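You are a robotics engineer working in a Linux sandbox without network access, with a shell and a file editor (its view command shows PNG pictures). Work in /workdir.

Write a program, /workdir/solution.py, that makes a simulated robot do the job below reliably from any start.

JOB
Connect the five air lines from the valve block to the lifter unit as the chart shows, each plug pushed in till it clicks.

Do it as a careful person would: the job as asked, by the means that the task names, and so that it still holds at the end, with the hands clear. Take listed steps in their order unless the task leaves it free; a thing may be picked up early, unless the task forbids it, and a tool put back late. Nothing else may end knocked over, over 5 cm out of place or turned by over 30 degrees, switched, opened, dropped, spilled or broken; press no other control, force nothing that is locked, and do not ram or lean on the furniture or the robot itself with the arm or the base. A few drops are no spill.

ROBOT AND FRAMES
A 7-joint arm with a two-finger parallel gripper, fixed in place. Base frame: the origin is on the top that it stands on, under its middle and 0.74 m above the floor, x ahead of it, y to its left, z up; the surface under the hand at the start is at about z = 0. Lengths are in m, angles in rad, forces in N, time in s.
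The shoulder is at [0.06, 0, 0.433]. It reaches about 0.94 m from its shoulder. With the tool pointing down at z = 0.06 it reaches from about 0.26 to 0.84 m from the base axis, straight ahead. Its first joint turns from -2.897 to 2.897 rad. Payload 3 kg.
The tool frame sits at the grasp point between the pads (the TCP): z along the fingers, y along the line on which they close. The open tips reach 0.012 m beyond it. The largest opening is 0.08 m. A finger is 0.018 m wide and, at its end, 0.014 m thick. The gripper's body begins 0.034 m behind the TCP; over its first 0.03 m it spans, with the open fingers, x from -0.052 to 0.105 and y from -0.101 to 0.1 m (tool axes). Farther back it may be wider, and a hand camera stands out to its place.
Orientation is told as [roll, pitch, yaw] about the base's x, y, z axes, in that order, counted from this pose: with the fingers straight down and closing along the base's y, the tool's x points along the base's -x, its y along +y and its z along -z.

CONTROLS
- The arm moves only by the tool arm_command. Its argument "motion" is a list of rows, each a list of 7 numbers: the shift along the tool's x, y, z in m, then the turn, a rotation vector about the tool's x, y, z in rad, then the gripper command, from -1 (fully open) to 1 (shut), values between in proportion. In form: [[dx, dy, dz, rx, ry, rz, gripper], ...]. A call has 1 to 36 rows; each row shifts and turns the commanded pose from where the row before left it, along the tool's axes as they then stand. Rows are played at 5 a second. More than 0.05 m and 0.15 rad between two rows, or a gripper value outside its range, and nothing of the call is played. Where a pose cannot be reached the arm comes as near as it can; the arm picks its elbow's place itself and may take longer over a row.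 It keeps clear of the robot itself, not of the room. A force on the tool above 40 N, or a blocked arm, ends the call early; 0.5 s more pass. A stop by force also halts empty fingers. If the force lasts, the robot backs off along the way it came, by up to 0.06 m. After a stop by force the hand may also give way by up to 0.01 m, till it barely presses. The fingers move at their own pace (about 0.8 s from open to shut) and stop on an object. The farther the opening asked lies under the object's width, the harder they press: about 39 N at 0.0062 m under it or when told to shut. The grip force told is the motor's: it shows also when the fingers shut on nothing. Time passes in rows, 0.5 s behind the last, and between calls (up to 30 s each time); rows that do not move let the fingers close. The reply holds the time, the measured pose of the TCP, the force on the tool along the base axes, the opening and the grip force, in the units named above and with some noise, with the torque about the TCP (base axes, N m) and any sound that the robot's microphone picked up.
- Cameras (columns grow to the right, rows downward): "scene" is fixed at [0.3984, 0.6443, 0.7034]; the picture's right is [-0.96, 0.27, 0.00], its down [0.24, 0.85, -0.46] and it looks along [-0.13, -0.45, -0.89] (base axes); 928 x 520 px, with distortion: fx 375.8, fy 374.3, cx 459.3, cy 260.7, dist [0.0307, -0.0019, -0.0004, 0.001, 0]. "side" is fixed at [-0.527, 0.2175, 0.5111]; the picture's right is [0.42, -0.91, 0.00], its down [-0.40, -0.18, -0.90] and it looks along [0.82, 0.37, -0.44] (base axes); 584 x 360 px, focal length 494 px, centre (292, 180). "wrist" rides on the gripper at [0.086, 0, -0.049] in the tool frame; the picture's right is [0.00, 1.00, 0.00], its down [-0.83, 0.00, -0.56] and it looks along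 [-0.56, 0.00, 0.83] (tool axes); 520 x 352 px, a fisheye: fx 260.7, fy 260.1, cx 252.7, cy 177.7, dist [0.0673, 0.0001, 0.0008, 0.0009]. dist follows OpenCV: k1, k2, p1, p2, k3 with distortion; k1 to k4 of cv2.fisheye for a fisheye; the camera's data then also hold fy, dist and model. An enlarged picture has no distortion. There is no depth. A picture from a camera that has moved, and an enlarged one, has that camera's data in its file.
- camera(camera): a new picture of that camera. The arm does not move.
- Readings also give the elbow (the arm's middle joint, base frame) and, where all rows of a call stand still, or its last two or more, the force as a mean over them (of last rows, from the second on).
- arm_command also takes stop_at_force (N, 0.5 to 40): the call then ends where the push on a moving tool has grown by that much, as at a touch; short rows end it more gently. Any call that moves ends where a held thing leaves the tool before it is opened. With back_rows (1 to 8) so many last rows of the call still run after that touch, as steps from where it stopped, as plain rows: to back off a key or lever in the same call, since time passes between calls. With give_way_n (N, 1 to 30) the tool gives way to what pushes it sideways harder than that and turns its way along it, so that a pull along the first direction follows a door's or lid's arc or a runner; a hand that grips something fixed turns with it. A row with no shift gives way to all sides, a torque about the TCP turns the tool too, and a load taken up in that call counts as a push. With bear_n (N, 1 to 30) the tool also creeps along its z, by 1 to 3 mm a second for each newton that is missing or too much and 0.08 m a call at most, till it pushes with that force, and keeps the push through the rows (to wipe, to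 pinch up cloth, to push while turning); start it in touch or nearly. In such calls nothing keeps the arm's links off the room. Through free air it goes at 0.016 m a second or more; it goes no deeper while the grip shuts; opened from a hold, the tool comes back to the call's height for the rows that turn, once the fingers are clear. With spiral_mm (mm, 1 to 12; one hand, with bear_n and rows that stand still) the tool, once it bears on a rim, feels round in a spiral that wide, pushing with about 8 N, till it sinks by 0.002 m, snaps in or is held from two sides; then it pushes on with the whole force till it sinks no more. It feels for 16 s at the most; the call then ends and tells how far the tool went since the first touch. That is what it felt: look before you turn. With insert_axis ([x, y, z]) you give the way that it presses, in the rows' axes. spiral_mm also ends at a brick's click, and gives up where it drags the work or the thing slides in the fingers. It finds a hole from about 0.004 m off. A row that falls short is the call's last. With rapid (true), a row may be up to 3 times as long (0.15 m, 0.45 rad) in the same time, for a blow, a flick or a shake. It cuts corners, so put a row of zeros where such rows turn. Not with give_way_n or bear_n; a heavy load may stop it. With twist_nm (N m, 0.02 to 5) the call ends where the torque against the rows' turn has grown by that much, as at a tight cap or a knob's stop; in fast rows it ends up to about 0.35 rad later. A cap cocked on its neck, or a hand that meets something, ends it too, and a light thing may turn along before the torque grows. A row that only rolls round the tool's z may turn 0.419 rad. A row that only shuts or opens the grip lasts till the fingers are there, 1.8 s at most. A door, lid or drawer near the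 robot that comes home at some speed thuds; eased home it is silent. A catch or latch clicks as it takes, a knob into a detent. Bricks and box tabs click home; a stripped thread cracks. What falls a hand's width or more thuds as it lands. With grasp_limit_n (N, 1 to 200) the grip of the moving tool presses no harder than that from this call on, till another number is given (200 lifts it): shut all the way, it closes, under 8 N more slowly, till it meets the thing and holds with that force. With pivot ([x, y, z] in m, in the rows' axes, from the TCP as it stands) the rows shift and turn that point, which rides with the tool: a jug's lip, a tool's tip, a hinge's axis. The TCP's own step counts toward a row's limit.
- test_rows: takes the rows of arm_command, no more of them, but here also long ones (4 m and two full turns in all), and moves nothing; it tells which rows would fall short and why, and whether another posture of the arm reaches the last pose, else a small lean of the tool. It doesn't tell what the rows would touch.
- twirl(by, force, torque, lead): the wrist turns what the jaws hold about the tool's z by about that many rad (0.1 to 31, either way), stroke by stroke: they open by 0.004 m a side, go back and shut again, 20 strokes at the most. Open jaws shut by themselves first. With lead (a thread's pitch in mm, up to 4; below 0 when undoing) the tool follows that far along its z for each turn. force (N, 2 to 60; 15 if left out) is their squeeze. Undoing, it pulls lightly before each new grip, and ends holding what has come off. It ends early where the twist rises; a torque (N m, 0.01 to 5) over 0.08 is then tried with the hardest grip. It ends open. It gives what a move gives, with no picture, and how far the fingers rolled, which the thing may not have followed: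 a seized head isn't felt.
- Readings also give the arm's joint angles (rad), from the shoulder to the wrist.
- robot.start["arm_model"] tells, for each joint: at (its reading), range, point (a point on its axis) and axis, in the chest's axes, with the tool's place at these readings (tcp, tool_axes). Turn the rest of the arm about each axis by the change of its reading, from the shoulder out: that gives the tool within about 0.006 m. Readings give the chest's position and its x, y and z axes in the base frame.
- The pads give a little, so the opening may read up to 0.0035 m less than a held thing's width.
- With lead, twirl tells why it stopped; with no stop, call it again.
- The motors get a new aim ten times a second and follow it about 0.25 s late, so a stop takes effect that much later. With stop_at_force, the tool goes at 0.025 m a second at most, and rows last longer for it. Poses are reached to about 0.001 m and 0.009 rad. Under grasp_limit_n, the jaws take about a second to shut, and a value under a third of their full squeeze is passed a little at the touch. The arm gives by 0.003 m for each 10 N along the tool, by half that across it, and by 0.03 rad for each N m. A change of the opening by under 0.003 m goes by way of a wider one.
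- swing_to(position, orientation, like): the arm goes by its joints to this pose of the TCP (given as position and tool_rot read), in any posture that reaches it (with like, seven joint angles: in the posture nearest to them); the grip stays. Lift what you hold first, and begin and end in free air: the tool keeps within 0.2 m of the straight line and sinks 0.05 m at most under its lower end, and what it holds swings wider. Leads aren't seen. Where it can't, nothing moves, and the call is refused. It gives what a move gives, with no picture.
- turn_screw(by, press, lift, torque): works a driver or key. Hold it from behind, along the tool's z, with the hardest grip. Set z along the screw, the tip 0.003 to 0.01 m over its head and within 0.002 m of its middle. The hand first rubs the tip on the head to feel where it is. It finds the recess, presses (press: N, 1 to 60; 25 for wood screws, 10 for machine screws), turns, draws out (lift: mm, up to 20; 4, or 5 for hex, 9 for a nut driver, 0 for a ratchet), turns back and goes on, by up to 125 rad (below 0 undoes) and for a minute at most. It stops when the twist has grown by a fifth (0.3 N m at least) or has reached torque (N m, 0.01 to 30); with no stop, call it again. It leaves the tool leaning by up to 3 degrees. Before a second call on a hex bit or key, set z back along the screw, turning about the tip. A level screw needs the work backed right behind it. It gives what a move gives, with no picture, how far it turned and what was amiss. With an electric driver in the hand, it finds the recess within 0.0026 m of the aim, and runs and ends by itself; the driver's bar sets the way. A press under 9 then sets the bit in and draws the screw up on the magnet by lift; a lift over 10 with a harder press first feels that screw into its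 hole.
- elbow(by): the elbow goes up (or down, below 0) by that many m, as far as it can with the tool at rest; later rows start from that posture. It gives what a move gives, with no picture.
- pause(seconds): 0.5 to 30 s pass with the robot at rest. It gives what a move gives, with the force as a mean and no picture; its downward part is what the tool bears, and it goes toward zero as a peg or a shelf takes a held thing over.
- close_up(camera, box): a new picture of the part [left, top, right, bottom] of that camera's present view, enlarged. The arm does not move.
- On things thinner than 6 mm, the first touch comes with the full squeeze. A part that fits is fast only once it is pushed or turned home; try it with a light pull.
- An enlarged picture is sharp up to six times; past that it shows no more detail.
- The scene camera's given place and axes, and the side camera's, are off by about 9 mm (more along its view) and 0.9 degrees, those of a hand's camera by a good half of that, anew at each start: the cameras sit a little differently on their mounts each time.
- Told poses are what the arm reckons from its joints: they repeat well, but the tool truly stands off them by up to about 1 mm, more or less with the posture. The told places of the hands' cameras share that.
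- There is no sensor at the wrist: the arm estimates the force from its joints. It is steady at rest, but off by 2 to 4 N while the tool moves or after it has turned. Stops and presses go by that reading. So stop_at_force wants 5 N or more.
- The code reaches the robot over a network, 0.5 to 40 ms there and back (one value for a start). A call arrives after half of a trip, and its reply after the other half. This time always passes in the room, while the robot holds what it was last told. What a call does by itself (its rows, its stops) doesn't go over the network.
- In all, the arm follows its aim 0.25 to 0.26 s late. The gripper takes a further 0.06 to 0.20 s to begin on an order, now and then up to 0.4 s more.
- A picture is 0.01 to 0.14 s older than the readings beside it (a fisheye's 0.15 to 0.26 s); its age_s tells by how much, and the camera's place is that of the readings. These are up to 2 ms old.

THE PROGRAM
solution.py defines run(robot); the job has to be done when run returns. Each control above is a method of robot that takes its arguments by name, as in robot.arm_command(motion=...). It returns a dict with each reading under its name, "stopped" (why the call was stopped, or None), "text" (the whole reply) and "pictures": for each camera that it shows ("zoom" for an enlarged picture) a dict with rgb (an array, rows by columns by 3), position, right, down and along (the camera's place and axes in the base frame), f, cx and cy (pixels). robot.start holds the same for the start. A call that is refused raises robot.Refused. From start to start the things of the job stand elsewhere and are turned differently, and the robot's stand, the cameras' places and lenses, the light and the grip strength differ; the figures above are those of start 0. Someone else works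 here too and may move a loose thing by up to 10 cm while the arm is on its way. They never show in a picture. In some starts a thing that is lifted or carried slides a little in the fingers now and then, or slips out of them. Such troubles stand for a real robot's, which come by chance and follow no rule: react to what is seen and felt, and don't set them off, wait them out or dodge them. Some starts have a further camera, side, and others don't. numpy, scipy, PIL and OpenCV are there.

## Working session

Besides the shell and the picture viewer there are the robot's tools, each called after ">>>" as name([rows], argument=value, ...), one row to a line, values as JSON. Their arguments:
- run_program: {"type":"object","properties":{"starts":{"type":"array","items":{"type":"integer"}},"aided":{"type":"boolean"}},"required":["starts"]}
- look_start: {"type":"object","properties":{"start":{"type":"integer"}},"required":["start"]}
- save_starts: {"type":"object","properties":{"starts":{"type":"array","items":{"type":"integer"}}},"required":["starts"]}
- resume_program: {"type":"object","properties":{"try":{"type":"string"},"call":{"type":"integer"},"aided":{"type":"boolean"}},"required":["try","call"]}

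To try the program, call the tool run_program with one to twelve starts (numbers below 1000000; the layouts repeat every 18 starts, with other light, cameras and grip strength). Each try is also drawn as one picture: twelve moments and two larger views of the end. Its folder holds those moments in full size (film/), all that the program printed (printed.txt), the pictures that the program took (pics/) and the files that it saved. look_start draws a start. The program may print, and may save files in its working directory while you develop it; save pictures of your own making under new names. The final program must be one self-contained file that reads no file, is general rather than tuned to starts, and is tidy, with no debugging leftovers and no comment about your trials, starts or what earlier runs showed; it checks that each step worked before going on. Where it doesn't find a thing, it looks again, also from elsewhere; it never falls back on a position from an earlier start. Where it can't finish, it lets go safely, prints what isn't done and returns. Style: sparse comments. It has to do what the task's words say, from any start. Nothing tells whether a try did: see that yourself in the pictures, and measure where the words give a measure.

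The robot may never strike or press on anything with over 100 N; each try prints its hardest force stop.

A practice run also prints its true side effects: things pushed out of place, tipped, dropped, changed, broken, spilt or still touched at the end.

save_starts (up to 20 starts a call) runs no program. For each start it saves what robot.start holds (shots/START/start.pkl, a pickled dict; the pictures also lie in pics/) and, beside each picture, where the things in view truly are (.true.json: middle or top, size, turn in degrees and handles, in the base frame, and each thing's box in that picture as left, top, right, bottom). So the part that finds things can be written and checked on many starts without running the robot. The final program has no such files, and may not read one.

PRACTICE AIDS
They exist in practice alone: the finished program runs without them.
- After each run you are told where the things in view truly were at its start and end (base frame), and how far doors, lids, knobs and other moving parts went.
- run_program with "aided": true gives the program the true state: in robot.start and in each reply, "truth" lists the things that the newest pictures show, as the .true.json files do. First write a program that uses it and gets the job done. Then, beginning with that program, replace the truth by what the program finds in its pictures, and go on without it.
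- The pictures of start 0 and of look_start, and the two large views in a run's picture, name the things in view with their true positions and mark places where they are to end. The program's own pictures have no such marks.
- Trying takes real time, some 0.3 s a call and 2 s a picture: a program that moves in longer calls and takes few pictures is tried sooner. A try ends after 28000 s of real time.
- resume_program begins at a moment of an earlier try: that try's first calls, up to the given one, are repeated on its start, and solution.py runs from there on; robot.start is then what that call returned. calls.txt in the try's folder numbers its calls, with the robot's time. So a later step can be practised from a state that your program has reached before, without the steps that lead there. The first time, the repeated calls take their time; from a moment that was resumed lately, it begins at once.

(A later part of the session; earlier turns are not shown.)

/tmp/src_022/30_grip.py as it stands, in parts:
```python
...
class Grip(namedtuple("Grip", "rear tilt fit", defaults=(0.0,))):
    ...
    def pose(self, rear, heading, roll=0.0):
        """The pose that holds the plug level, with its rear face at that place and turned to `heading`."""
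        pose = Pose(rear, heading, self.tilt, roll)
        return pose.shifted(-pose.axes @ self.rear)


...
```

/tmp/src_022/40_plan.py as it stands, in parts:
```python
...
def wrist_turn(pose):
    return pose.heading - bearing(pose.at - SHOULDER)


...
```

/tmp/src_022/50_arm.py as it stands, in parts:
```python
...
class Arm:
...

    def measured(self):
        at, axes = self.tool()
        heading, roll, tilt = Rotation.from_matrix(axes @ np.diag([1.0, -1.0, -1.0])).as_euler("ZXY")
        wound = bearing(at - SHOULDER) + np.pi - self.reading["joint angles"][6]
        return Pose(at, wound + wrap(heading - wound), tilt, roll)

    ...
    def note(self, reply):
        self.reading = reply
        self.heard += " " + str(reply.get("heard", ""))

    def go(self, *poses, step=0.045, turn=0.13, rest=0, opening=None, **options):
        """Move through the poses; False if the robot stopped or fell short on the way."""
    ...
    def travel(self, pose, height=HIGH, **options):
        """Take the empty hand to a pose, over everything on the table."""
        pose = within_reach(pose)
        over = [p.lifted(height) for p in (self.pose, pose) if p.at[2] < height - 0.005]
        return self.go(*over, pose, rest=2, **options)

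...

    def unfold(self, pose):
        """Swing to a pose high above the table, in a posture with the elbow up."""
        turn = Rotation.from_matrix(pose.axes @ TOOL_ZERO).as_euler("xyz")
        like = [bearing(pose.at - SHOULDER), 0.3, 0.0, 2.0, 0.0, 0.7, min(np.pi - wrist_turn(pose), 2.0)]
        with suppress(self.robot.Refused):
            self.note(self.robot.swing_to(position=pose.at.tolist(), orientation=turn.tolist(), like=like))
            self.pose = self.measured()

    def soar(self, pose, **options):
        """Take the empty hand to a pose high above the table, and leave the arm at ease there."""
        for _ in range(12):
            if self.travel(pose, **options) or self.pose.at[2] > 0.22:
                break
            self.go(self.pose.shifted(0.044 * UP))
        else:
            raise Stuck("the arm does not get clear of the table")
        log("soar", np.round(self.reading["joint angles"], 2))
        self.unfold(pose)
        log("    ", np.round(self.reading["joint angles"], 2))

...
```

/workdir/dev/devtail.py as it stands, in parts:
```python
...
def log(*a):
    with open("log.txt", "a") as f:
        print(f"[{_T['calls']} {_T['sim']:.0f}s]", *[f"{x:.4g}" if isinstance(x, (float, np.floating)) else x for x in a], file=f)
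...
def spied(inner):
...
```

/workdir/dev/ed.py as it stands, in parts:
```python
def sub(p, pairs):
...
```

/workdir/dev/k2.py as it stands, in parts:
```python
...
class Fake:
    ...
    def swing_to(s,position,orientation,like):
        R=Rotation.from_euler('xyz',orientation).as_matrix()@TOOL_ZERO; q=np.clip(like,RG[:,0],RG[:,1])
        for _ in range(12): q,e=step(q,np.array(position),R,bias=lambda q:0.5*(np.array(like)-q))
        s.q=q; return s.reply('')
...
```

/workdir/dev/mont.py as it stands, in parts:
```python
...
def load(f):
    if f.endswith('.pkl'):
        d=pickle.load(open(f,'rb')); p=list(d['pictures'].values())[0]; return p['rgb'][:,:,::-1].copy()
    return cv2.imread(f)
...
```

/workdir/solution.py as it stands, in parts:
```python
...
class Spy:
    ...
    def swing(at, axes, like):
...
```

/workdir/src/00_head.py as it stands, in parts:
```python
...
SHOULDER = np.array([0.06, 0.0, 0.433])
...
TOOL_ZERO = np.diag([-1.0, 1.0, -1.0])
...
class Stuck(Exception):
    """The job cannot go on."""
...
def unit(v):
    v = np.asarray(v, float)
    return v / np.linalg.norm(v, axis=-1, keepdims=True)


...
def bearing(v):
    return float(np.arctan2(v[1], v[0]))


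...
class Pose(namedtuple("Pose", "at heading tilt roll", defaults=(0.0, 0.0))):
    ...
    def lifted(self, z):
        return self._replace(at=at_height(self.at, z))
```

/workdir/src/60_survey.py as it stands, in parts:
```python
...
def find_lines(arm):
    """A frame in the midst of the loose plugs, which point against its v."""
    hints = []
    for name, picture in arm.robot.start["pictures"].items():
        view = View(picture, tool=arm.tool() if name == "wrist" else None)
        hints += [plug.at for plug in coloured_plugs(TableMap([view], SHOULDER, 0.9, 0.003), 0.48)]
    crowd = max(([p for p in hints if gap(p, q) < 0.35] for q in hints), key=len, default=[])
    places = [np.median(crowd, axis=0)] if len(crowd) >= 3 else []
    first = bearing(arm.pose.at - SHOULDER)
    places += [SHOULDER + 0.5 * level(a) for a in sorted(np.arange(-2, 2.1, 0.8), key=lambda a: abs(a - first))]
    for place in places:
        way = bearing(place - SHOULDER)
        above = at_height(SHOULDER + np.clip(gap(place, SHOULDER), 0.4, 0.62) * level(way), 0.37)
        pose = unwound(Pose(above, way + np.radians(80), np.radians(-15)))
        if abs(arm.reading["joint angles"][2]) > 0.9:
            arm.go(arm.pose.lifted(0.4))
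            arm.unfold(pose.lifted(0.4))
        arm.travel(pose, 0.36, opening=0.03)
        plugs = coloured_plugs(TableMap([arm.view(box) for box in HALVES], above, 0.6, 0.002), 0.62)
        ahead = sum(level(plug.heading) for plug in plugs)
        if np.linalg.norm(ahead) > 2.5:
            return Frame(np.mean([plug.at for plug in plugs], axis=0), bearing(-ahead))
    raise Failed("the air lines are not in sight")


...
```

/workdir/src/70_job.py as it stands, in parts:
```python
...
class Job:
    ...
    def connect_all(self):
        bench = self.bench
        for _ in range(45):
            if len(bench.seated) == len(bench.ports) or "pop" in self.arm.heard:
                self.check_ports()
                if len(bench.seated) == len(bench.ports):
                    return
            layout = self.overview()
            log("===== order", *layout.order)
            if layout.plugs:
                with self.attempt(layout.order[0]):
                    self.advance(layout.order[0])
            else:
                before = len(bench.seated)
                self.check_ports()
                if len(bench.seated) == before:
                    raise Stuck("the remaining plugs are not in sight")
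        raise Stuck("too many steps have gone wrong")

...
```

```bash
cd /workdir/dev && cat ed.py && python - <<'E'
from ed import sub
sub('50_arm.py',[('''    def unfold(self, pose):
        """Swing to a pose high above the table, in a posture with the elbow up."""
        turn = Rotation.from_matrix(pose.axes @ TOOL_ZERO).as_euler("xyz")
        like = [bearing(pose.at - SHOULDER), 0.3, 0.0, 2.0, 0.0, 0.7, min(np.pi - wrist_turn(pose), 2.0)]
        with suppress(self.robot.Refused):
            self.note(self.robot.swing_to(position=pose.at.tolist(), orientation=turn.tolist(), like=like))
            self.pose = self.measured()
''','''    def swing(self, at, axes, like):
        turn = Rotation.from_matrix(axes @ TOOL_ZERO).as_euler("xyz")
        try:
            self.note(self.robot.swing_to(position=at.tolist(), orientation=turn.tolist(), like=like))
        except self.robot.Refused:
            return False
        self.pose = self.measured()
        return True

    def unfold(self, pose):
        """Swing to a pose high above the table, in a posture with the elbow up."""
        like = [bearing(pose.at - SHOULDER), 0.3, 0.0, 2.0, 0.0, 0.7, min(np.pi - wrist_turn(pose), 2.0)]
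        return self.swing(pose.at, pose.axes, like)

    def straighten(self):
        """Stand the arm up a little, by the first joint that is free to do so."""
        for joint, upright in ((1, 0.0), (2, 0.0), (3, 0.6)):
            joints = list(self.reading["joint angles"])
            step = float(np.clip(upright - joints[joint], -0.4, 0.4))
            joints[joint] += step
            at, axes = self.tool_at(joints)
            if abs(step) > 0.15 and at[2] > 0.3 and self.swing(at, axes, joints):
                log("straighten", np.round(self.reading["joint angles"], 2), self.pose.at)
                return True
        return False

    def clear_mast(self, pose):
        """Unfold to a pose from a posture that is bent round the mast on the robot's stand."""
        self.go(self.pose.lifted(pose.at[2]))
        for _ in range(20):
            if self.unfold(pose):
                return
            if not self.straighten():
                break
        raise Stuck("the arm does not get clear of its mast")
'''),('''    def measured(self):
''','''    def tool_at(self, joints):
        model = self.robot.start["arm_model"]
        at, axes = np.array(model["tcp"]), np.array(model["tool_axes"]).T
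        for i in reversed(range(len(joints))):
            turn = Rotation.from_rotvec((joints[i] - model["at"][i]) * unit(model["axis"][i])).as_matrix()
            at, axes = model["point"][i] + turn @ (at - model["point"][i]), turn @ axes
        return at + self.reading["chest position"], axes

    def measured(self):
''')])
sub('60_survey.py',[('''        if abs(arm.reading["joint angles"][2]) > 0.9:
            arm.go(arm.pose.lifted(0.4))
            arm.unfold(pose.lifted(0.4))
        arm.travel(pose, 0.36, opening=0.03)
''','''        if abs(arm.reading["joint angles"][2]) > 0.9 or not arm.travel(pose, 0.36, opening=0.03):
            arm.clear_mast(pose.lifted(0.4))
            arm.travel(pose, 0.36, opening=0.03)
''')])
E
cd /workdir; cat > dev/x8.py <<'E'


def run(robot):
    arm = Arm(robot)
    print("start", np.round(arm.reading["joint angles"], 1), arm.pose.at.round(2))
    f = find_lines(arm)
    print("end", np.round(arm.reading["joint angles"], 1), f.origin.round(2), round(np.degrees(f.heading)))
    try: print("".join(l for l in open("log.txt") if "REFUSED" not in l))
    except OSError: pass
run = spied(run)
E
python dev/build.py dev/x8.py; cd dev; python - <<'E'
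import pickle,glob,numpy as np
for f in sorted(glob.glob('../shots/*/start.pkl')):
    s=pickle.load(open(f,'rb')); q=np.array(s['joint angles'])
    if abs(q[2])>0.6: print(f.split('/')[2],q.round(1),np.round(s['position'],2))
E
```

```text
def sub(p, pairs):
    p='/workdir/src/'+p; s=open(p).read()
    for a,b in pairs:
        if isinstance(a,tuple):
            i=s.index(a[0]); j=s.index(a[1],i) if a[1] else len(s); s=s[:i]+b+s[j:]
        else:
            assert s.count(a)==1,(p,a,s.count(a)); s=s.replace(a,b)
    open(p,'w').write(s)
4 [ 0.5  1.   1.7  2.4 -1.1  1.2 -3.4] [-0.16  0.4   0.3 ]
7210 [ 0.9 -0.2  1.   2.4  0.2  0.8  1.7] [-0.08  0.45  0.35]
7222 [ 0.9 -0.1  0.8  2.3  0.1  0.9  1.6] [-0.    0.49  0.37]
7254 [ 0.9 -0.3  0.9  2.5  0.3  0.8  1.6] [-0.04  0.43  0.34]
7294 [ 0.2 -0.9  1.8  2.   1.   1.1  1.5] [-0.26  0.5   0.3 ]
7438 [ 1.1 -0.1  0.7  2.5  0.1  0.7  1.7] [-0.05  0.44  0.3 ]
```

>>> run_program(starts=[5404,7294,4,7210,7222,7254,7438], aided=true)

```text
start 5404: the program crashed; ended at 2 s after 5 calls; force stops 0; side effects: none; picture: runs/030_start5404/film.png
truly, at the start (base frame, m): red air line middle [0.124, 0.569, 0.005]; red plug middle [0.232, 0.511, 0.007], turned -132.0 degrees; red plug middle [0.188, 0.471, 0.007], turned -131.0 degrees; blue air line middle [-0.096, 0.449, 0.003]; blue plug middle [0.024, 0.451, 0.008], turned -104.0 degrees; blue plug middle [0.01, 0.393, 0.008], turned -104.0 degrees; yellow air line middle [0.243, 0.72, 0.006]; yellow plug middle [0.358, 0.696, 0.007], turned -114.0 degrees; yellow plug middle [0.335, 0.641, 0.007], turned -123.0 degrees; black air line middle [0.086, 0.498, 0.004]; black plug middle [0.176, 0.426, 0.007], turned -144.0 degrees; black plug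 middle [0.136, 0.386, 0.008], turned -142.0 degrees; green air line middle [0.246, 0.7, 0.003]; green plug middle [0.301, 0.587, 0.008], turned -167.0 degrees; green plug middle [0.237, 0.586, 0.008], turned -163.0 degrees
truly, at the end (base frame, m): red air line middle [0.124, 0.569, 0.005]; red plug middle [0.232, 0.511, 0.007], turned -132.0 degrees; red plug middle [0.188, 0.471, 0.007], turned -131.0 degrees; blue air line middle [-0.096, 0.449, 0.003]; blue plug middle [0.024, 0.451, 0.008], turned -104.0 degrees; blue plug middle [0.01, 0.393, 0.008], turned -104.0 degrees; yellow air line middle [0.243, 0.72, 0.006]; yellow plug middle [0.358, 0.696, 0.007], turned -114.0 degrees; yellow plug middle [0.335, 0.641, 0.007], turned -123.0 degrees; black air line middle [0.086, 0.498, 0.004]; black plug middle [0.176, 0.426, 0.007], turned -144.0 degrees; black plug middle [0.136, 0.386, 0.008], turned -142.0 degrees; green air line middle [0.246, 0.7, 0.003]; green plug middle [0.301, 0.587, 0.008], turned -167.0 degrees; green plug middle [0.237, 0.586, 0.008], turned -163.0 degrees
start [ 0.9 -0.9  1.1  2.7  0.8  1.2  1.3] [-0.09  0.32  0.35]
Traceback (most recent call last):
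  File "solution.py", line 1691, in wrapped
    inner(Spy(robot))
    ~~~~~^^^^^^^^^^^^
  File "solution.py", line 1704, in run
    f = find_lines(arm)
  File "solution.py", line 1263, in find_lines
    arm.clear_mast(pose.lifted(0.4))
    ~~~~~~~~~~~~~~^^^^^^^^^^^^^^^^^^
  File "solution.py", line 1191, in clear_mast
    raise Stuck("the arm does not get clear of its mast")
<run_path>.Stuck: the arm does not get clear of its mast

start 7294: the program ran to its end; ended at 14 s after 19 calls; force stops 0; side effects: none; picture: runs/030_start7294/film.png
truly, at the start (base frame, m): red air line middle [0.124, 0.569, 0.005]; red plug middle [0.232, 0.511, 0.007], turned -132.0 degrees; red plug middle [0.188, 0.471, 0.007], turned -131.0 degrees; blue air line middle [-0.096, 0.449, 0.003]; blue plug middle [0.024, 0.451, 0.008], turned -104.0 degrees; blue plug middle [0.01, 0.393, 0.008], turned -104.0 degrees; yellow air line middle [0.243, 0.72, 0.006]; yellow plug middle [0.358, 0.696, 0.007], turned -114.0 degrees; yellow plug middle [0.335, 0.641, 0.007], turned -123.0 degrees; black air line middle [0.086, 0.498, 0.004]; black plug middle [0.176, 0.426, 0.007], turned -144.0 degrees; black plug middle [0.136, 0.386, 0.008], turned -142.0 degrees; green air line middle [0.246, 0.7, 0.003]; green plug middle [0.301, 0.587, 0.008], turned -167.0 degrees; green plug middle [0.237, 0.586, 0.008], turned -163.0 degrees
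truly, at the end (base frame, m): red air line middle [0.124, 0.569, 0.005]; red plug middle [0.232, 0.511, 0.007], turned -132.0 degrees; red plug middle [0.188, 0.471, 0.007], turned -131.0 degrees; blue air line middle [-0.096, 0.449, 0.003]; blue plug middle [0.024, 0.451, 0.008], turned -104.0 degrees; blue plug middle [0.01, 0.393, 0.008], turned -104.0 degrees; yellow air line middle [0.243, 0.72, 0.006]; yellow plug middle [0.358, 0.696, 0.007], turned -114.0 degrees; yellow plug middle [0.335, 0.641, 0.007], turned -123.0 degrees; black air line middle [0.086, 0.498, 0.004]; black plug middle [0.176, 0.426, 0.007], turned -144.0 degrees; black plug middle [0.136, 0.386, 0.008], turned -142.0 degrees; green air line middle [0.246, 0.7, 0.003]; green plug middle [0.301, 0.587, 0.008], turned -167.0 degrees; green plug middle [0.237, 0.586, 0.008], turned -163.0 degrees; air line chart middle [0.464, 0.286, 0.133], turned -139.0 degrees
start [ 0.2 -0.9  1.8  2.   1.   1.1  1.5] [-0.26  0.5   0.3 ]
end [1.  0.2 0.2 2.  0.3 0.9 1.5] [0.2  0.55 0.  ] 140
[5 4s] straighten [ 0.24 -0.85  1.59  1.49  0.87  1.35  1.57] [-0.412  0.499  0.53 ]
[9 5s] straighten [ 0.23 -0.84  1.61  1.09  0.85  1.35  1.58] [-0.548  0.423  0.664]
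[12 6s] straighten [ 0.24 -0.83  1.22  1.09  0.84  1.34  1.58] [-0.405  0.475  0.833]
[15 8s] straighten [ 0.25 -0.82  0.83  1.09  0.82  1.33  1.59] [-0.246  0.441  0.993]

start 4: the program ran to its end; ended at 11 s after 5 calls; force stops 0; side effects: none; picture: runs/030_start4/film.png
truly, at the start (base frame, m): red air line middle [0.124, 0.569, 0.005]; red plug middle [0.232, 0.511, 0.007], turned -132.0 degrees; red plug middle [0.188, 0.471, 0.007], turned -131.0 degrees; blue air line middle [-0.096, 0.449, 0.003]; blue plug middle [0.024, 0.451, 0.008], turned -104.0 degrees; blue plug middle [0.01, 0.393, 0.008], turned -104.0 degrees; yellow air line middle [0.243, 0.72, 0.006]; yellow plug middle [0.358, 0.696, 0.007], turned -114.0 degrees; yellow plug middle [0.335, 0.641, 0.007], turned -123.0 degrees; black air line middle [0.086, 0.498, 0.004]; black plug middle [0.176, 0.426, 0.007], turned -144.0 degrees; black plug middle [0.136, 0.386, 0.008], turned -142.0 degrees; green air line middle [0.246, 0.7, 0.003]; green plug middle [0.301, 0.587, 0.008], turned -167.0 degrees; green plug middle [0.237, 0.586, 0.008], turned -163.0 degrees
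truly, at the end (base frame, m): red air line middle [0.124, 0.569, 0.005]; red plug middle [0.232, 0.511, 0.007], turned -132.0 degrees; red plug middle [0.188, 0.471, 0.007], turned -131.0 degrees; blue air line middle [-0.096, 0.449, 0.003]; blue plug middle [0.024, 0.451, 0.008], turned -104.0 degrees; blue plug middle [0.01, 0.393, 0.008], turned -104.0 degrees; yellow air line middle [0.243, 0.72, 0.006]; yellow plug middle [0.358, 0.696, 0.007], turned -114.0 degrees; yellow plug middle [0.335, 0.641, 0.007], turned -123.0 degrees; black air line middle [0.086, 0.498, 0.004]; black plug middle [0.176, 0.426, 0.007], turned -144.0 degrees; black plug middle [0.136, 0.386, 0.008], turned -142.0 degrees; green air line middle [0.246, 0.7, 0.003]; green plug middle [0.301, 0.587, 0.008], turned -167.0 degrees; green plug middle [0.237, 0.586, 0.008], turned -163.0 degrees; air line chart middle [0.464, 0.286, 0.133], turned -139.0 degrees
start [ 0.5  1.   1.7  2.4 -1.1  1.2 -3.4] [-0.16  0.4   0.3 ]
end [ 1.  -0.   0.2  2.3  0.3  0.9  1.5] [0.2  0.55 0.  ] 141

start 7210: the program ran to its end; ended at 7 s after 5 calls; force stops 0; side effects: none; picture: runs/030_start7210/film.png
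truly, at the start (base frame, m): red air line middle [0.095, 0.648, 0.003]; red plug middle [0.212, 0.622, 0.008], turned -116.0 degrees; red plug middle [0.186, 0.569, 0.008], turned -117.0 degrees; blue air line middle [-0.04, 0.386, 0.003]; blue plug middle [0.063, 0.333, 0.008], turned -131.0 degrees; blue plug middle [0.032, 0.288, 0.008], turned -132.0 degrees; yellow air line middle [0.275, 0.725, 0.003]; yellow plug middle [0.383, 0.674, 0.008], turned -130.0 degrees; yellow plug middle [0.344, 0.628, 0.008], turned -130.0 degrees; black air line middle [0.047, 0.494, 0.005]; black plug middle [0.15, 0.451, 0.007], turned 73.0 degrees; black plug middle [0.101, 0.393, 0.008], turned 25.0 degrees; green air line middle [0.21, 0.634, 0.003]; green plug middle [0.306, 0.585, 0.008], turned -116.0 degrees; green plug middle [0.28, 0.531, 0.008], turned -116.0 degrees
truly, at the end (base frame, m): red air line middle [0.095, 0.648, 0.003]; red plug middle [0.212, 0.622, 0.008], turned -116.0 degrees; red plug middle [0.186, 0.569, 0.008], turned -117.0 degrees; blue air line middle [-0.04, 0.386, 0.003]; blue plug middle [0.063, 0.333, 0.008], turned -131.0 degrees; blue plug middle [0.032, 0.288, 0.008], turned -132.0 degrees; yellow air line middle [0.275, 0.725, 0.003]; yellow plug middle [0.383, 0.674, 0.008], turned -130.0 degrees; yellow plug middle [0.344, 0.628, 0.008], turned -130.0 degrees; black air line middle [0.047, 0.494, 0.005]; black plug middle [0.15, 0.451, 0.007], turned 73.0 degrees; black plug middle [0.101, 0.393, 0.008], turned 25.0 degrees; green air line middle [0.21, 0.634, 0.003]; green plug middle [0.306, 0.585, 0.008], turned -116.0 degrees; green plug middle [0.28, 0.531, 0.008], turned -116.0 degrees
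start [ 0.9 -0.2  1.   2.4  0.2  0.8  1.7] [-0.08  0.45  0.35]
end [1.1 0.2 0.2 2.  0.3 0.9 1.5] [0.21 0.54 0.  ] 146

start 7222: the program ran to its end; ended at 3 s after 3 calls; force stops 0; side effects: none; picture: runs/030_start7222/film.png
truly, at the start (base frame, m): red air line middle [0.124, 0.569, 0.005]; red plug middle [0.232, 0.511, 0.007], turned -132.0 degrees; red plug middle [0.188, 0.471, 0.007], turned -131.0 degrees; blue air line middle [-0.096, 0.449, 0.003]; blue plug middle [0.024, 0.451, 0.008], turned -104.0 degrees; blue plug middle [0.01, 0.393, 0.008], turned -104.0 degrees; yellow air line middle [0.243, 0.72, 0.006]; yellow plug middle [0.358, 0.696, 0.007], turned -114.0 degrees; yellow plug middle [0.335, 0.641, 0.007], turned -123.0 degrees; black air line middle [0.086, 0.498, 0.004]; black plug middle [0.176, 0.426, 0.007], turned -144.0 degrees; black plug middle [0.136, 0.386, 0.008], turned -142.0 degrees; green air line middle [0.246, 0.7, 0.003]; green plug middle [0.301, 0.587, 0.008], turned -167.0 degrees; green plug middle [0.237, 0.586, 0.008], turned -163.0 degrees
truly, at the end (base frame, m): red air line middle [0.124, 0.569, 0.005]; red plug middle [0.232, 0.511, 0.007], turned -132.0 degrees; red plug middle [0.188, 0.471, 0.007], turned -131.0 degrees; blue air line middle [-0.096, 0.449, 0.003]; blue plug middle [0.024, 0.451, 0.008], turned -104.0 degrees; blue plug middle [0.01, 0.393, 0.008], turned -104.0 degrees; yellow air line middle [0.243, 0.72, 0.006]; yellow plug middle [0.358, 0.696, 0.007], turned -114.0 degrees; yellow plug middle [0.335, 0.641, 0.007], turned -123.0 degrees; black air line middle [0.086, 0.498, 0.004]; black plug middle [0.176, 0.426, 0.007], turned -144.0 degrees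; black plug middle [0.136, 0.386, 0.008], turned -142.0 degrees; green air line middle [0.246, 0.7, 0.003]; green plug middle [0.301, 0.587, 0.008], turned -167.0 degrees; green plug middle [0.237, 0.586, 0.008], turned -163.0 degrees; air line chart middle [0.464, 0.286, 0.133], turned -139.0 degrees
start [ 0.9 -0.1  0.8  2.3  0.1  0.9  1.6] [-0.    0.49  0.37]
end [ 0.7 -0.   0.6  2.3  0.4  0.9  1.4] [0.2  0.55 0.  ] 141

start 7254: the program ran to its end; ended at 4 s after 3 calls; force stops 0; side effects: none; picture: runs/030_start7254/film.png
truly, at the start (base frame, m): red air line middle [0.128, 0.663, 0.003]; red plug middle [0.233, 0.606, 0.008], turned -133.0 degrees; red plug middle [0.193, 0.562, 0.008], turned -133.0 degrees; blue air line middle [0.01, 0.408, 0.003]; blue plug middle [0.107, 0.338, 0.008], turned -140.0 degrees; blue plug middle [0.061, 0.3, 0.008], turned -140.0 degrees; yellow air line middle [0.234, 0.724, 0.005]; yellow plug middle [0.347, 0.681, 0.007], turned -128.0 degrees; yellow plug middle [0.315, 0.641, 0.007], turned -121.0 degrees; black air line middle [0.089, 0.512, 0.003]; black plug middle [0.207, 0.491, 0.008], turned -114.0 degrees; black plug middle [0.183, 0.437, 0.008], turned -114.0 degrees; green air line middle [0.283, 0.672, 0.003]; green plug middle [0.384, 0.606, 0.008], turned -139.0 degrees; green plug middle [0.338, 0.567, 0.008], turned -134.0 degrees
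truly, at the end (base frame, m): red air line middle [0.128, 0.663, 0.003]; red plug middle [0.233, 0.606, 0.008], turned -133.0 degrees; red plug middle [0.193, 0.562, 0.008], turned -133.0 degrees; blue air line middle [0.01, 0.408, 0.003]; blue plug middle [0.107, 0.338, 0.008], turned -140.0 degrees; blue plug middle [0.061, 0.3, 0.008], turned -140.0 degrees; yellow air line middle [0.234, 0.724, 0.005]; yellow plug middle [0.347, 0.681, 0.007], turned -128.0 degrees; yellow plug middle [0.315, 0.641, 0.007], turned -121.0 degrees; black air line middle [0.089, 0.512, 0.003]; black plug middle [0.207, 0.491, 0.008], turned -114.0 degrees; black plug middle [0.183, 0.437, 0.008], turned -114.0 degrees; green air line middle [0.283, 0.672, 0.003]; green plug middle [0.384, 0.606, 0.008], turned -139.0 degrees; green plug middle [0.338, 0.567, 0.008], turned -134.0 degrees
start [ 0.9 -0.3  0.9  2.5  0.3  0.8  1.6] [-0.04  0.43  0.34]
end [0.7 0.2 0.6 2.  0.2 0.9 1.6] [0.25 0.55 0.  ] 137

start 7438: the program ran to its end; ended at 4 s after 3 calls; force stops 0; side effects: none; picture: runs/030_start7438/film.png
truly, at the start (base frame, m): red air line middle [0.124, 0.569, 0.005]; red plug middle [0.232, 0.511, 0.007], turned -132.0 degrees; red plug middle [0.188, 0.471, 0.007], turned -131.0 degrees; blue air line middle [-0.096, 0.449, 0.003]; blue plug middle [0.024, 0.451, 0.008], turned -104.0 degrees; blue plug middle [0.01, 0.393, 0.008], turned -104.0 degrees; yellow air line middle [0.243, 0.72, 0.006]; yellow plug middle [0.358, 0.696, 0.007], turned -114.0 degrees; yellow plug middle [0.335, 0.641, 0.007], turned -123.0 degrees; black air line middle [0.086, 0.498, 0.004]; black plug middle [0.176, 0.426, 0.007], turned -144.0 degrees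; black plug middle [0.136, 0.386, 0.008], turned -142.0 degrees; green air line middle [0.246, 0.7, 0.003]; green plug middle [0.301, 0.587, 0.008], turned -167.0 degrees; green plug middle [0.237, 0.586, 0.008], turned -163.0 degrees
truly, at the end (base frame, m): red air line middle [0.124, 0.569, 0.005]; red plug middle [0.232, 0.511, 0.007], turned -132.0 degrees; red plug middle [0.188, 0.471, 0.007], turned -131.0 degrees; blue air line middle [-0.096, 0.449, 0.003]; blue plug middle [0.024, 0.451, 0.008], turned -104.0 degrees; blue plug middle [0.01, 0.393, 0.008], turned -104.0 degrees; yellow air line middle [0.243, 0.72, 0.006]; yellow plug middle [0.358, 0.696, 0.007], turned -114.0 degrees; yellow plug middle [0.335, 0.641, 0.007], turned -123.0 degrees; black air line middle [0.086, 0.498, 0.004]; black plug middle [0.176, 0.426, 0.007], turned -144.0 degrees; black plug middle [0.136, 0.386, 0.008], turned -142.0 degrees; green air line middle [0.246, 0.7, 0.003]; green plug middle [0.301, 0.587, 0.008], turned -167.0 degrees; green plug middle [0.237, 0.586, 0.008], turned -163.0 degrees; air line chart middle [0.464, 0.286, 0.133], turned -139.0 degrees
start [ 1.1 -0.1  0.7  2.5  0.1  0.7  1.7] [-0.05  0.44  0.3 ]
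end [0.9 0.  0.3 2.2 0.3 0.9 1.5] [0.2  0.55 0.  ] 140
```

```bash
cd /workdir/dev && python - <<'E'
from ed import sub
sub('50_arm.py',[(('    def straighten(self):','    def soar('),'''    def clear_mast(self, pose):
        """Unfold to a pose. An arm that is bent round the mast on its stand first stands up, step by step."""
        self.go(self.pose.lifted(pose.at[2]))
        visited, upright = [], (self.reading["joint angles"][0], 0.0, 0.0, 0.6)
        while not self.unfold(pose):
            visited.append(np.array(self.reading["joint angles"]))
            log("straighten", visited[-1].round(2), self.pose.at)
            near = (visited[-1] + [*step, 0, 0, 0] for step in product((0, -0.3, 0.3), repeat=4))
            fresh = [q for q in near if abs(q - visited).max(1).min() > 0.2 and self.tool_at(q)[0][2] > 0.33]
            fresh.sort(key=lambda q: np.linalg.norm(q[:4] - upright))
            if len(visited) > 20 or not any(self.swing(*self.tool_at(q), q.tolist()) for q in fresh):
                raise Stuck("the arm does not get clear of its mast")

''')])
E
cd /workdir; python dev/build.py dev/x8.py
```

```text
(no output)
```

>>> run_program(starts=[5404,7294], aided=true)

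```text
start 5404: the program ran to its end; ended at 17 s after 50 calls; force stops 0; side effects: none; picture: runs/031_start5404/film.png
truly, at the start (base frame, m): red air line middle [0.124, 0.569, 0.005]; red plug middle [0.232, 0.511, 0.007], turned -132.0 degrees; red plug middle [0.188, 0.471, 0.007], turned -131.0 degrees; blue air line middle [-0.096, 0.449, 0.003]; blue plug middle [0.024, 0.451, 0.008], turned -104.0 degrees; blue plug middle [0.01, 0.393, 0.008], turned -104.0 degrees; yellow air line middle [0.243, 0.72, 0.006]; yellow plug middle [0.358, 0.696, 0.007], turned -114.0 degrees; yellow plug middle [0.335, 0.641, 0.007], turned -123.0 degrees; black air line middle [0.086, 0.498, 0.004]; black plug middle [0.176, 0.426, 0.007], turned -144.0 degrees; black plug middle [0.136, 0.386, 0.008], turned -142.0 degrees; green air line middle [0.246, 0.7, 0.003]; green plug middle [0.301, 0.587, 0.008], turned -167.0 degrees; green plug middle [0.237, 0.586, 0.008], turned -163.0 degrees
truly, at the end (base frame, m): red air line middle [0.124, 0.569, 0.005]; red plug middle [0.232, 0.511, 0.007], turned -132.0 degrees; red plug middle [0.188, 0.471, 0.007], turned -131.0 degrees; blue air line middle [-0.096, 0.449, 0.003]; blue plug middle [0.024, 0.451, 0.008], turned -104.0 degrees; blue plug middle [0.01, 0.393, 0.008], turned -104.0 degrees; yellow air line middle [0.243, 0.72, 0.006]; yellow plug middle [0.358, 0.696, 0.007], turned -114.0 degrees; yellow plug middle [0.335, 0.641, 0.007], turned -123.0 degrees; black air line middle [0.086, 0.498, 0.004]; black plug middle [0.176, 0.426, 0.007], turned -144.0 degrees; black plug middle [0.136, 0.386, 0.008], turned -142.0 degrees; green air line middle [0.246, 0.7, 0.003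]; green plug middle [0.301, 0.587, 0.008], turned -167.0 degrees; green plug middle [0.237, 0.586, 0.008], turned -163.0 degrees; air line chart middle [0.464, 0.286, 0.133], turned -139.0 degrees
start [ 0.9 -0.9  1.1  2.7  0.8  1.2  1.3] [-0.09  0.32  0.35]
end [0.6 0.1 0.6 2.2 0.3 0.9 1.5] [0.2  0.55 0.  ] 140
[2 2s] straighten [ 0.94 -0.98  0.95  2.64  0.78  1.31  1.35] [-0.088  0.324  0.4  ]
[17 4s] straighten [ 0.96 -0.66  1.24  2.34  0.76  1.3   1.36] [-0.261  0.311  0.382]
[22 5s] straighten [ 0.96 -0.66  0.94  2.04  0.74  1.3   1.37] [-0.263  0.406  0.592]
[32 7s] straighten [ 1.25 -0.36  0.95  1.74  0.74  1.3   1.36] [-0.41   0.331  0.689]
[45 8s] straighten [ 0.96 -0.36  0.95  1.44  0.74  1.3   1.36] [-0.329  0.425  0.839]

start 7294: the program ran to its end; ended at 10 s after 17 calls; force stops 0; side effects: none; picture: runs/031_start7294/film.png
truly, at the start (base frame, m): red air line middle [0.124, 0.569, 0.005]; red plug middle [0.232, 0.511, 0.007], turned -132.0 degrees; red plug middle [0.188, 0.471, 0.007], turned -131.0 degrees; blue air line middle [-0.096, 0.449, 0.003]; blue plug middle [0.024, 0.451, 0.008], turned -104.0 degrees; blue plug middle [0.01, 0.393, 0.008], turned -104.0 degrees; yellow air line middle [0.243, 0.72, 0.006]; yellow plug middle [0.358, 0.696, 0.007], turned -114.0 degrees; yellow plug middle [0.335, 0.641, 0.007], turned -123.0 degrees; black air line middle [0.086, 0.498, 0.004]; black plug middle [0.176, 0.426, 0.007], turned -144.0 degrees; black plug middle [0.136, 0.386, 0.008], turned -142.0 degrees; green air line middle [0.246, 0.7, 0.003]; green plug middle [0.301, 0.587, 0.008], turned -167.0 degrees; green plug middle [0.237, 0.586, 0.008], turned -163.0 degrees
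truly, at the end (base frame, m): red air line middle [0.124, 0.569, 0.005]; red plug middle [0.232, 0.511, 0.007], turned -132.0 degrees; red plug middle [0.188, 0.471, 0.007], turned -131.0 degrees; blue air line middle [-0.096, 0.449, 0.003]; blue plug middle [0.024, 0.451, 0.008], turned -104.0 degrees; blue plug middle [0.01, 0.393, 0.008], turned -104.0 degrees; yellow air line middle [0.243, 0.72, 0.006]; yellow plug middle [0.358, 0.696, 0.007], turned -114.0 degrees; yellow plug middle [0.335, 0.641, 0.007], turned -123.0 degrees; black air line middle [0.086, 0.498, 0.004]; black plug middle [0.176, 0.426, 0.007], turned -144.0 degrees; black plug middle [0.136, 0.386, 0.008], turned -142.0 degrees; green air line middle [0.246, 0.7, 0.003]; green plug middle [0.301, 0.587, 0.008], turned -167.0 degrees; green plug middle [0.237, 0.586, 0.008], turned -163.0 degrees; air line chart middle [0.464, 0.286, 0.133], turned -139.0 degrees
start [ 0.2 -0.9  1.8  2.   1.   1.1  1.5] [-0.26  0.5   0.3 ]
end [1.  0.2 0.2 2.  0.3 0.9 1.5] [0.2  0.55 0.  ] 140
[2 2s] straighten [ 0.24 -0.87  1.57  1.89  0.9   1.36  1.56] [-0.256  0.498  0.4  ]
[9 4s] straighten [ 0.55 -0.86  1.28  1.6   0.88  1.35  1.57] [-0.412  0.429  0.636]
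```

```bash
cd /workdir && for s in 5401 5402 5417; do echo == $s; grep -n "MISSING\|=====" runs/025_start$s/log.txt | cut -c1-70 | awk '{printf "%s; ", $0} END{print ""}' | sed 's/[0-9]*:\[/[/g; s/ [0-9]*s\]/]/g; s/===== order//g' | cut -c1-1200; done; cat dev/o.py; cat src/10_view.py
```

```text
== 5401
[22]  red blue yellow black green; [44]  red blue yellow black green; [64]  yellow green blue black; [86] MISSING plugs; [90] MISSING plugs; [94] MISSING plugs; [94]  green blue black; [112] MISSING plugs; [116] MISSING plugs; [120] MISSING plugs; [120]  green blue black; [142] MISSING plugs; [146] MISSING plugs; [150] MISSING plugs; [150]  green blue black; [170] MISSING plugs; [174] MISSING plugs; [178] MISSING plugs; [178]  blue black; [201]  blue yellow black; [221]  yellow black; [241]  black; [258]  black; [275]  black; [298]  black; 
== 5402
[22]  red black green yellow blue; [44] MISSING plugs; [48] MISSING plugs; [52]  red blue black green yellow; [69] MISSING plugs; [73] MISSING plugs; [77]  red blue black green yellow; [97] MISSING plugs; [101] MISSING plugs; [105]  green yellow blue black; [119] MISSING plugs; [123] MISSING plugs; [127] MISSING plugs; [127]  green yellow blue black; [149] MISSING plugs; [153] MISSING plugs; [157]  green yellow blue black; [174] MISSING plugs; [178]  green yellow blue black; [198] MISSING plugs; [202] MISSING plugs; [206]  yellow blue black; [223] MISSING plugs; [227] MISSING plugs; [231]  yellow blue black; [262] MISSING plugs; [266] MISSING plugs; [270] MISSING plugs; [270]  yellow blue black; [287] MISSING plugs; [291] MISSING plugs; [295] MISSING plugs; [295]  yellow blue black; [315] MISSING plugs; [319] MISSING plugs; [323]  yellow blue black; [345] MISSING plugs; [349]  yellow blue black; [369] MISSING plugs; [373] MISSING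 plugs; [377] MISSING plugs; [377]  blue black; [401] MISSING plugs; [405] MISSING plugs; [409] MISSING plugs; [409]  blue black; [426] MISSING plugs; [430] MISSING plugs; [434]  blue black; [454] MISSING plugs; [458]  black; [476]  black; [501]  black; 
== 5417
[22] MISSING plugs; [26]  red blue black yellow green; [54] MISSING plugs; [58]  red blue black green yellow; [78] MISSING plugs; [82]  blue black yellow green; [97] MISSING plugs; [101]  black yellow green blue; [127] MISSING plugs; [131]  black blue yellow green; [151] MISSING plugs; [155]  blue yellow green; [171] MISSING plugs; [175]  blue yellow green; [197] MISSING plugs; [201]  blue yellow green; [221] MISSING plugs; [225]  green yellow; [241] MISSING plugs; [245]  green yellow; [259] MISSING plugs; [263]  green yellow; [279] MISSING plugs; [283] MISSING plugs; [287] MISSING plugs; [287]  green yellow; [309] MISSING plugs; [313] MISSING plugs; [317] MISSING plugs; [317]  green yellow; [337] MISSING plugs; [341] MISSING plugs; [345] MISSING plugs; [345]  yellow; [359]  yellow; [373]  yellow; [395]  yellow; 
"""o.py cols run:call,call|all -> overview maps"""
from lib import *
cols=int(sys.argv[1]); F=[];N=[]
for a in sys.argv[2:]:
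    dd,cs=a.split(':'); r,s=dd.split('_'); d=f'/workdir/runs/{int(r):03d}_start{s}'; S=shots_of(d); M,B=mount_of(d); f=between(*B)
    O=[(a,b) for a,b in zip(S,S[1:]) if a[2].get('box')==HALVES[0] and a[0]>12]
    if cs!='all': O=[[o for o in O if o[0][0]<=int(c)][-1] for c in cs.split(',')]
    for o in O:
        m=TableMap([View(loadpic(x[3]),M,tool_of(x[4])) for x in o],f.point(0,0.2),0.5,0.0015)
        F.append(Top(m,f,0.76/(1400//cols),0.38,-0.02,0.42).im); N.append(f'{dd}:{o[1][0]}')
mont(F,'/workdir/v/m.png',cols,F[0].shape[1],F[0].shape[0],N)
# ---------------------------------------------------------------- pictures

class View:
    """A picture with its lens; `mount` corrects the told place and axes of the camera."""

    def __init__(self, picture, mount=np.zeros(6), tool=None):
        self.picture, self.tool = picture, tool
        self.rgb = np.asarray(picture["rgb"], np.float32)
        self.focal = np.array([picture["f"], picture.get("fy", picture["f"])])
        self.centre = np.array([picture["cx"], picture["cy"]]) - 0.5
        told = np.column_stack([picture[k] for k in ("right", "down", "along")])
        self.told = np.array(picture["position"], float), Rotation.from_matrix(told).as_matrix()
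        self.remount(mount)

    def remount(self, mount):
        at, axes = self.told
        self.at = at + axes @ mount[:3]
        self.axes = axes @ Rotation.from_rotvec(mount[3:]).as_matrix()

    def project(self, points):
        q = (np.asarray(points) - self.at) @ self.axes
        xy = q[..., :2] / np.maximum(q[..., 2:], 1e-4)
        r2 = (xy ** 2).sum(-1, keepdims=True) + 1e-12
        model, k = self.picture.get("model"), self.picture.get("dist")
        if model == "fisheye":
            t = np.arctan(np.sqrt(r2))
            xy = xy * t * np.polyval([*k[::-1], 1], t * t) / np.sqrt(r2)
        elif k is not None:
            r2 = np.minimum(r2, 6)
            skew = np.array([k[3], k[2]])
            xy = xy * (np.polyval([k[4], k[1], k[0], 1], r2) + 2 * (xy @ skew)[..., None]) + r2 * skew
        return xy * self.focal + self.centre

    def ray(self, pixel):
        xy = (np.asarray(pixel, float) - self.centre) / self.focal
        if self.picture.get("model") == "fisheye":
            dist = np.asarray(self.picture["dist"], float)
            xy = cv2.fisheye.undistortPoints(xy[None, None], np.eye(3), dist)[0, 0]
        return unit(self.axes @ (*xy, 1.0))

    def sample(self, points):
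        return lookup(self.rgb, self.project(points))

    def inside(self, pixels):
        return np.all((pixels >= 1) & (pixels <= np.array(self.rgb.shape[1::-1]) - 2), axis=-1)

    def past_fingers(self, points):
        """Whether the line of sight to each point stays on the camera's side of the finger tips."""
        if self.tool is None:
            return np.ones(np.shape(points)[:-1], bool)
        at, axes = self.tool
        edge = at + axes @ (0.013, 0.0, 0.016) - self.at
        return (points - self.at) @ np.cross(axes[:, 1], edge) > 0


def hues(rgb):
    """How surely each pixel is red, blue, yellow or green, from 0 to 1."""
    r, g, b = np.moveaxis(rgb / (rgb.sum(-1, keepdims=True) + 20), -1, 0)
    return {"red": ramp(r - np.maximum(g, b), 0.14, 0.26),
            "blue": ramp(b - np.maximum(r, g), 0.05, 0.15),
            "yellow": ramp(np.minimum(r, g) - b, 0.15, 0.23),
            "green": ramp(np.minimum(g - r, 2 * (g - b)), 0.05, 0.14)}


def behind_box(eye, points, low, high):
    """Whether a box hides each point from the eye (all in the box's axes)."""
    with np.errstate(divide="ignore", invalid="ignore"):
        a, b = (low - eye) / (points - eye), (high - eye) / (points - eye)
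    near, far = np.minimum(a, b).max(-1), np.maximum(a, b).min(-1)
    return (near <= far) & (near <= 1) & (far >= 0)


class Plug(namedtuple("Plug", "colour at heading score tube", defaults=(None,))):
    """A loose plug: its body's middle, the way that its stem points, and points along its tube."""

    def point(self, from_rear):
        return self.at + (from_rear - BODY_LENGTH / 2) * level(self.heading)


class TableMap:
    """Views from one place, laid flat at the height of the plugs' axes."""

    def __init__(self, views, middle, half, cell, blocks=(), height=PLUG_RADIUS):
        self.eye, self.cell = views[0].at, cell
        self.corner = at_height(middle, height) - (half, half, 0)
        steps = np.arange(0, 2 * half, cell)
        self.points = points = lattice(self.corner, level(0), steps, level(np.pi / 2), steps)
        self.rgb, self.seen = np.zeros(points.shape, np.float32), np.zeros(points.shape[:2], bool)
        for view in views:
            pixels = view.project(points)
            shown = view.inside(pixels) & view.past_fingers(points)
            self.rgb[shown] = lookup(view.rgb, pixels)[shown]
            self.seen |= shown
        rest = points[self.seen]
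        hidden = behind_box(self.eye, rest, *STAND)
        for block in blocks:
            low, high = (-BLOCK_HALF - 0.006, -0.5, 0), (BLOCK_HALF + 0.006, 0.005, BLOCK_TOP + 0.005)
            hidden |= behind_box(block.local(self.eye), block.local(rest), np.array(low), np.array(high))
        self.seen[self.seen] = ~hidden
        self.masks = hues(self.rgb)
        coloured = np.max(list(self.masks.values()), axis=0)
        value = self.rgb.max(-1)
        self.shade = value / self.table_brightness(value, self.seen & (coloured < 0.3))
        self.masks["black"] = ramp(self.shade, 0.6, 0.42) * (1 - coloured)
        self.masks = {c: (m * self.seen).astype(np.float32) for c, m in self.masks.items()}
        self.lines = np.max(list(self.masks.values()), axis=0)
        warmth = (self.rgb[..., 0] - self.rgb[..., 2]) / (self.rgb.sum(-1) + 20)
        bare = self.seen & (self.lines < 0.1)
        usual = np.median(warmth[bare]) if bare.any() else 0.0
        self.metal = (ramp(abs(warmth - usual), 0.025, 0.06) * (1 - self.lines) * self.seen).astype(np.float32)

    def table_brightness(self, value, bare):
        size = value.shape[::-1]
        fill = np.percentile(value[bare], 70) if bare.any() else 128
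        small = cv2.resize(np.where(bare, value, fill).astype(np.uint8), None, fx=self.cell / 0.004,
                           fy=self.cell / 0.004, interpolation=cv2.INTER_AREA)
        return np.maximum(cv2.resize(cv2.medianBlur(small, 17), size).astype(np.float32), 0.4 * fill + 1)

    def read(self, layer, points):
        return lookup(layer, (np.asarray(points)[..., :2] - self.corner[:2]) / self.cell)

    def plug_scores(self, colour, places, headings):
        """How well a plug's outline fits at each place (rows) and heading (columns)."""
        own = self.masks[colour]
        doubt = np.maximum(self.lines - own, ~self.seen)
        turns = np.exp(1j * np.asarray(headings))[None, :, None]
        middles = flat(places)[:, None, None]
        slant = (middles.mean() - flat(self.eye)) / (self.eye[2] - self.corner[2]) / turns
        widen = np.hypot(1, slant.imag)
        sideways, bulge = (1j + slant.imag * slant) / widen, slant.real / widen

        def mean(layer, along, across):
            a, c = (x.ravel() / 1000 for x in np.meshgrid(along, across))
            ahead = ramp(a, -BODY_LENGTH / 2, BODY_LENGTH / 2)
            rise = np.sqrt(np.maximum(PLUG_RADIUS ** 2 - c ** 2, 0)) * (a < 0.018)
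            z = middles + turns * (a + c * sideways + rise * (bulge * ahead - abs(bulge) * (1 - ahead)))
            return self.read(layer.astype(np.float32), spatial(z)).mean(-1)

        body = mean(own + 0.55 * doubt, [-11, -9, -5, 0, 5, 9, 11], [-6.5, -4, 0, 4, 6.5])
        flanks = mean(own + 0.2 * doubt, [-11, -6, 0, 6, 11], [-12, -9.5, 9.5, 12])
        shoulders = mean(own, [-17, -14.5], [-6, 6])
        front = mean(own, [14, 16], [-5, 0, 5])
        tube = mean(own + 0.4 * doubt, [-16, -20, -24, -28], [0])
        stem = mean(self.metal - own, [16, 19, 23, 27], [-1.5, 1.5])
        widths = [mean(own, along, [-8, -4, 0, 4, 8]) for along in ([-6, 6], [-34, -22], [22, 34])]
        no_neck = ramp(np.maximum(widths[1], widths[2]) / (widths[0] + 1e-3), 0.5, 0.9)
        return body - 0.7 * flanks - 0.25 * (shoulders + front) + 0.2 * (tube + stem) - 0.4 * no_neck - 0.3

    def plugs(self, colour, least=0.5):
        kernel = disc(0.007 / self.cell).astype(np.float32)
        fill = cv2.filter2D(self.masks[colour], -1, kernel / kernel.sum())
        fill = cv2.GaussianBlur(fill, (0, 0), 0.003 / self.cell)
        fill -= 0.5 * cv2.blur(self.masks[colour], (int(0.05 / self.cell),) * 2)
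        peaks = np.argwhere((fill > 0.3) & (fill == cv2.dilate(fill, disc(0.008 / self.cell))))
        found = []
        for row, column in sorted(peaks, key=lambda p: -fill[tuple(p)])[:12]:
            at, heading = self.corner + np.array([column, row, 0]) * self.cell, 0.0
            for step, turn, turns in ((0.002, 10, 18), (0.0006, 2, 6)):
                offsets = np.arange(-3, 4) * step
                places = lattice(at, level(0), offsets, level(np.pi / 2), offsets).reshape(-1, 3)
                headings = heading + np.radians(np.arange(-turns, turns + 1) * turn)
                scores = self.plug_scores(colour, places, headings)
                weights = np.exp((scores - scores.max()) / (0.01 if turn < 10 else 1e-5))
                at = weights.sum(1) @ places / weights.sum()
                heading = float(np.angle(weights.sum(0) @ np.exp(1j * headings)))
            found.append(Plug(colour, at, heading, float(scores.max())))
        return distinct(p for p in found if p.score >= least)

    def trace(self, plug):
        """Points along the tube that leaves a plug, TRACE_STEP apart, as far as it can be followed."""
        own = self.masks[plug.colour]
        gain = cv2.GaussianBlur(np.maximum(own, 0.45 * self.lines), (0, 0), 0.0012 / self.cell) - 0.3
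        bends = np.radians(np.linspace(-24, 24, 9))
        paths = np.array([[flat(plug.point(0))]])
        ways, scores, best, top = np.array([plug.heading + np.pi]), np.zeros(1), paths[0], 0.0
        for _ in range(round(TUBE_LENGTH / TRACE_STEP)):
            ways = np.add.outer(ways, bends)
            tips = paths[:, -1:] + TRACE_STEP * np.exp(1j * ways)
            scores = (scores[:, None] + self.read(gain, spatial(tips)) - 3 * bends ** 2).ravel()
            tips, ways, order = tips.ravel(), ways.ravel(), np.argsort(-scores)
            states = np.round(np.column_stack([tips.real / 0.0015, tips.imag / 0.0015, ways / 0.15]))[order]
            keep = order[np.sort(np.unique(states, axis=0, return_index=True)[1])[:60]]
            paths, ways, scores = np.column_stack([paths[keep // len(bends)], tips[keep]]), ways[keep], scores[keep]
            if scores[0] > top:
                best, top = paths[0], scores[0]
        return spatial(best)

    def cover(self, plug, colour):
        """How much of a plug's tube (m) a line of that colour hides."""
        fine = np.linspace(plug.tube, np.roll(plug.tube, 1, axis=0), 4, endpoint=False)[:, 1:].reshape(-1, 3)
        if not len(fine):
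            return 0.0
        hidden = self.read(self.masks[colour], fine) * (1 - self.read(self.masks[plug.colour], fine))
        return float(hidden.sum()) * TRACE_STEP / 4

    def others(self, colour):
        return np.max([self.masks[c] for c in COLOURS if c != colour], axis=0) * (1 - self.masks[colour])

    def with_stems(self, layer, plugs):
        layer = layer.astype(np.float32)
        for plug, (end, width) in product(plugs, ((COLLAR_END - 0.006, 0.014), (PLUG_LENGTH - 0.002, 0.008))):
            a, b = (np.round((plug.point(s) - self.corner)[:2] / self.cell).astype(int).tolist() for s in (0.008, end))
            cv2.line(layer, a, b, 3.0, round(width / self.cell))
        return layer

    def room(self, layer):
        """For each place, how far (m) the nearest thing in a layer is."""
        solid = cv2.GaussianBlur(layer, (0, 0), 0.001 / self.cell) > 0.5
        return np.minimum(cv2.distanceTransform((~solid).astype(np.uint8), cv2.DIST_L2, 3) * self.cell, 1)

    def area(self, layer, at, heading, along, across):
        """The area (mm²) that a layer fills within these bounds along and across a heading."""
        xs, ys = (np.arange(low, high, 0.001) + 0.0005 for low, high in (along, across))
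        return float(self.read(layer, lattice(at, level(heading), xs, level(heading + np.pi / 2), ys)).sum())

    def crosses_stem(self, plug):
        """Whether a tube lies across a plug's stem."""
        strips = ((-0.012, -0.008), (-0.002, 0.002), (0.008, 0.012))
        return all(self.area(self.lines, plug.point(0), plug.heading, (0.028, PLUG_LENGTH), s) > 2.5 for s in strips)


def distinct(plugs, apart=0.013):
    kept = []
    for plug in sorted(plugs, key=lambda p: -p.score):
        if all(gap(plug.at, other.at) > apart for other in kept):
            kept.append(plug)
    return kept
```

```bash
cd /workdir/dev && python o.py 3 25_5401:86,90,94 25_5402:44,48,123 25_5417:22,279,283; cd ..; for p in 5401:86 5401:90 5401:94 5402:44 5402:48 5402:123 5417:22 5417:279 5417:283; do echo -n "$p: "; grep "^\[${p#*:} .*plug " runs/025_start${p%:*}/log.txt | sed 's/\[ */[/g; s/ *\]/]/g' | awk '{printf "%s %s %s %.2f; ", $4,$5,$6,$8}'; echo; done
```

```text
5401:86: blue [0.231 0.093] 0.87; blue [0.182 0.06] 0.59; black [0.101 0.152] 0.94; black [0.158 0.134] 0.87; green [-0.118 0.13] 0.64; green [-0.084 0.113] 0.61; 
5401:90: blue [0.234 0.095] 0.89; blue [0.184 0.062] 0.60; black [0.103 0.154] 0.93; black [0.16 0.136] 0.88; green [-0.084 0.117] 0.74; green [-0.116 0.133] 0.62; 
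5401:94: blue [0.231 0.093] 0.91; blue [0.182 0.059] 0.56; black [0.101 0.151] 0.96; black [0.159 0.133] 0.81; green [-0.085 0.115] 0.64; green [-0.117 0.129] 0.56; 
5402:44: red [-0.136 0.202] 0.89; blue [0.221 0.172] 0.90; blue [0.161 0.166] 0.88; yellow [-0.176 0.067] 0.90; yellow [-0.234 0.05] 0.90; black [0.152 0.136] 0.64; green [-0.068 0.06] 0.87; green [-0.127 0.068] 0.85; 
5402:48: red [-0.137 0.202] 0.88; blue [0.162 0.166] 0.93; blue [0.222 0.173] 0.91; yellow [-0.234 0.05] 0.93; yellow [-0.176 0.067] 0.93; black [0.153 0.138] 0.54; green [-0.067 0.06] 0.89; green [-0.127 0.067] 0.88; 
5402:123: blue [0.162 0.166] 0.93; blue [0.221 0.172] 0.92; yellow [-0.176 0.067] 0.87; yellow [-0.233 0.05] 0.74; black [0.153 0.138] 0.51; green [-0.11 0.185] 0.94; green [-0.041 0.177] 0.94; 
5417:22: red [0.016 0.164] 0.93; red [-0.038 0.137] 0.92; blue [0.22 0.185] 0.90; blue [0.161 0.186] 0.89; yellow [-0.327 -0.018] 0.75; black [0.063 0.092] 0.86; black [0.116 0.065] 0.85; green [-0.225 0.086] 0.81; green [-0.165 0.08] 0.81; 
5417:279: yellow [-0.3 0.03] 0.79; green [-0.187 0.157] 0.86; green [-0.058 0.204] 0.86; 
5417:283: yellow [-0.3 0.029] 0.83; green [-0.186 0.157] 0.90; green [-0.058 0.204] 0.87; 
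```

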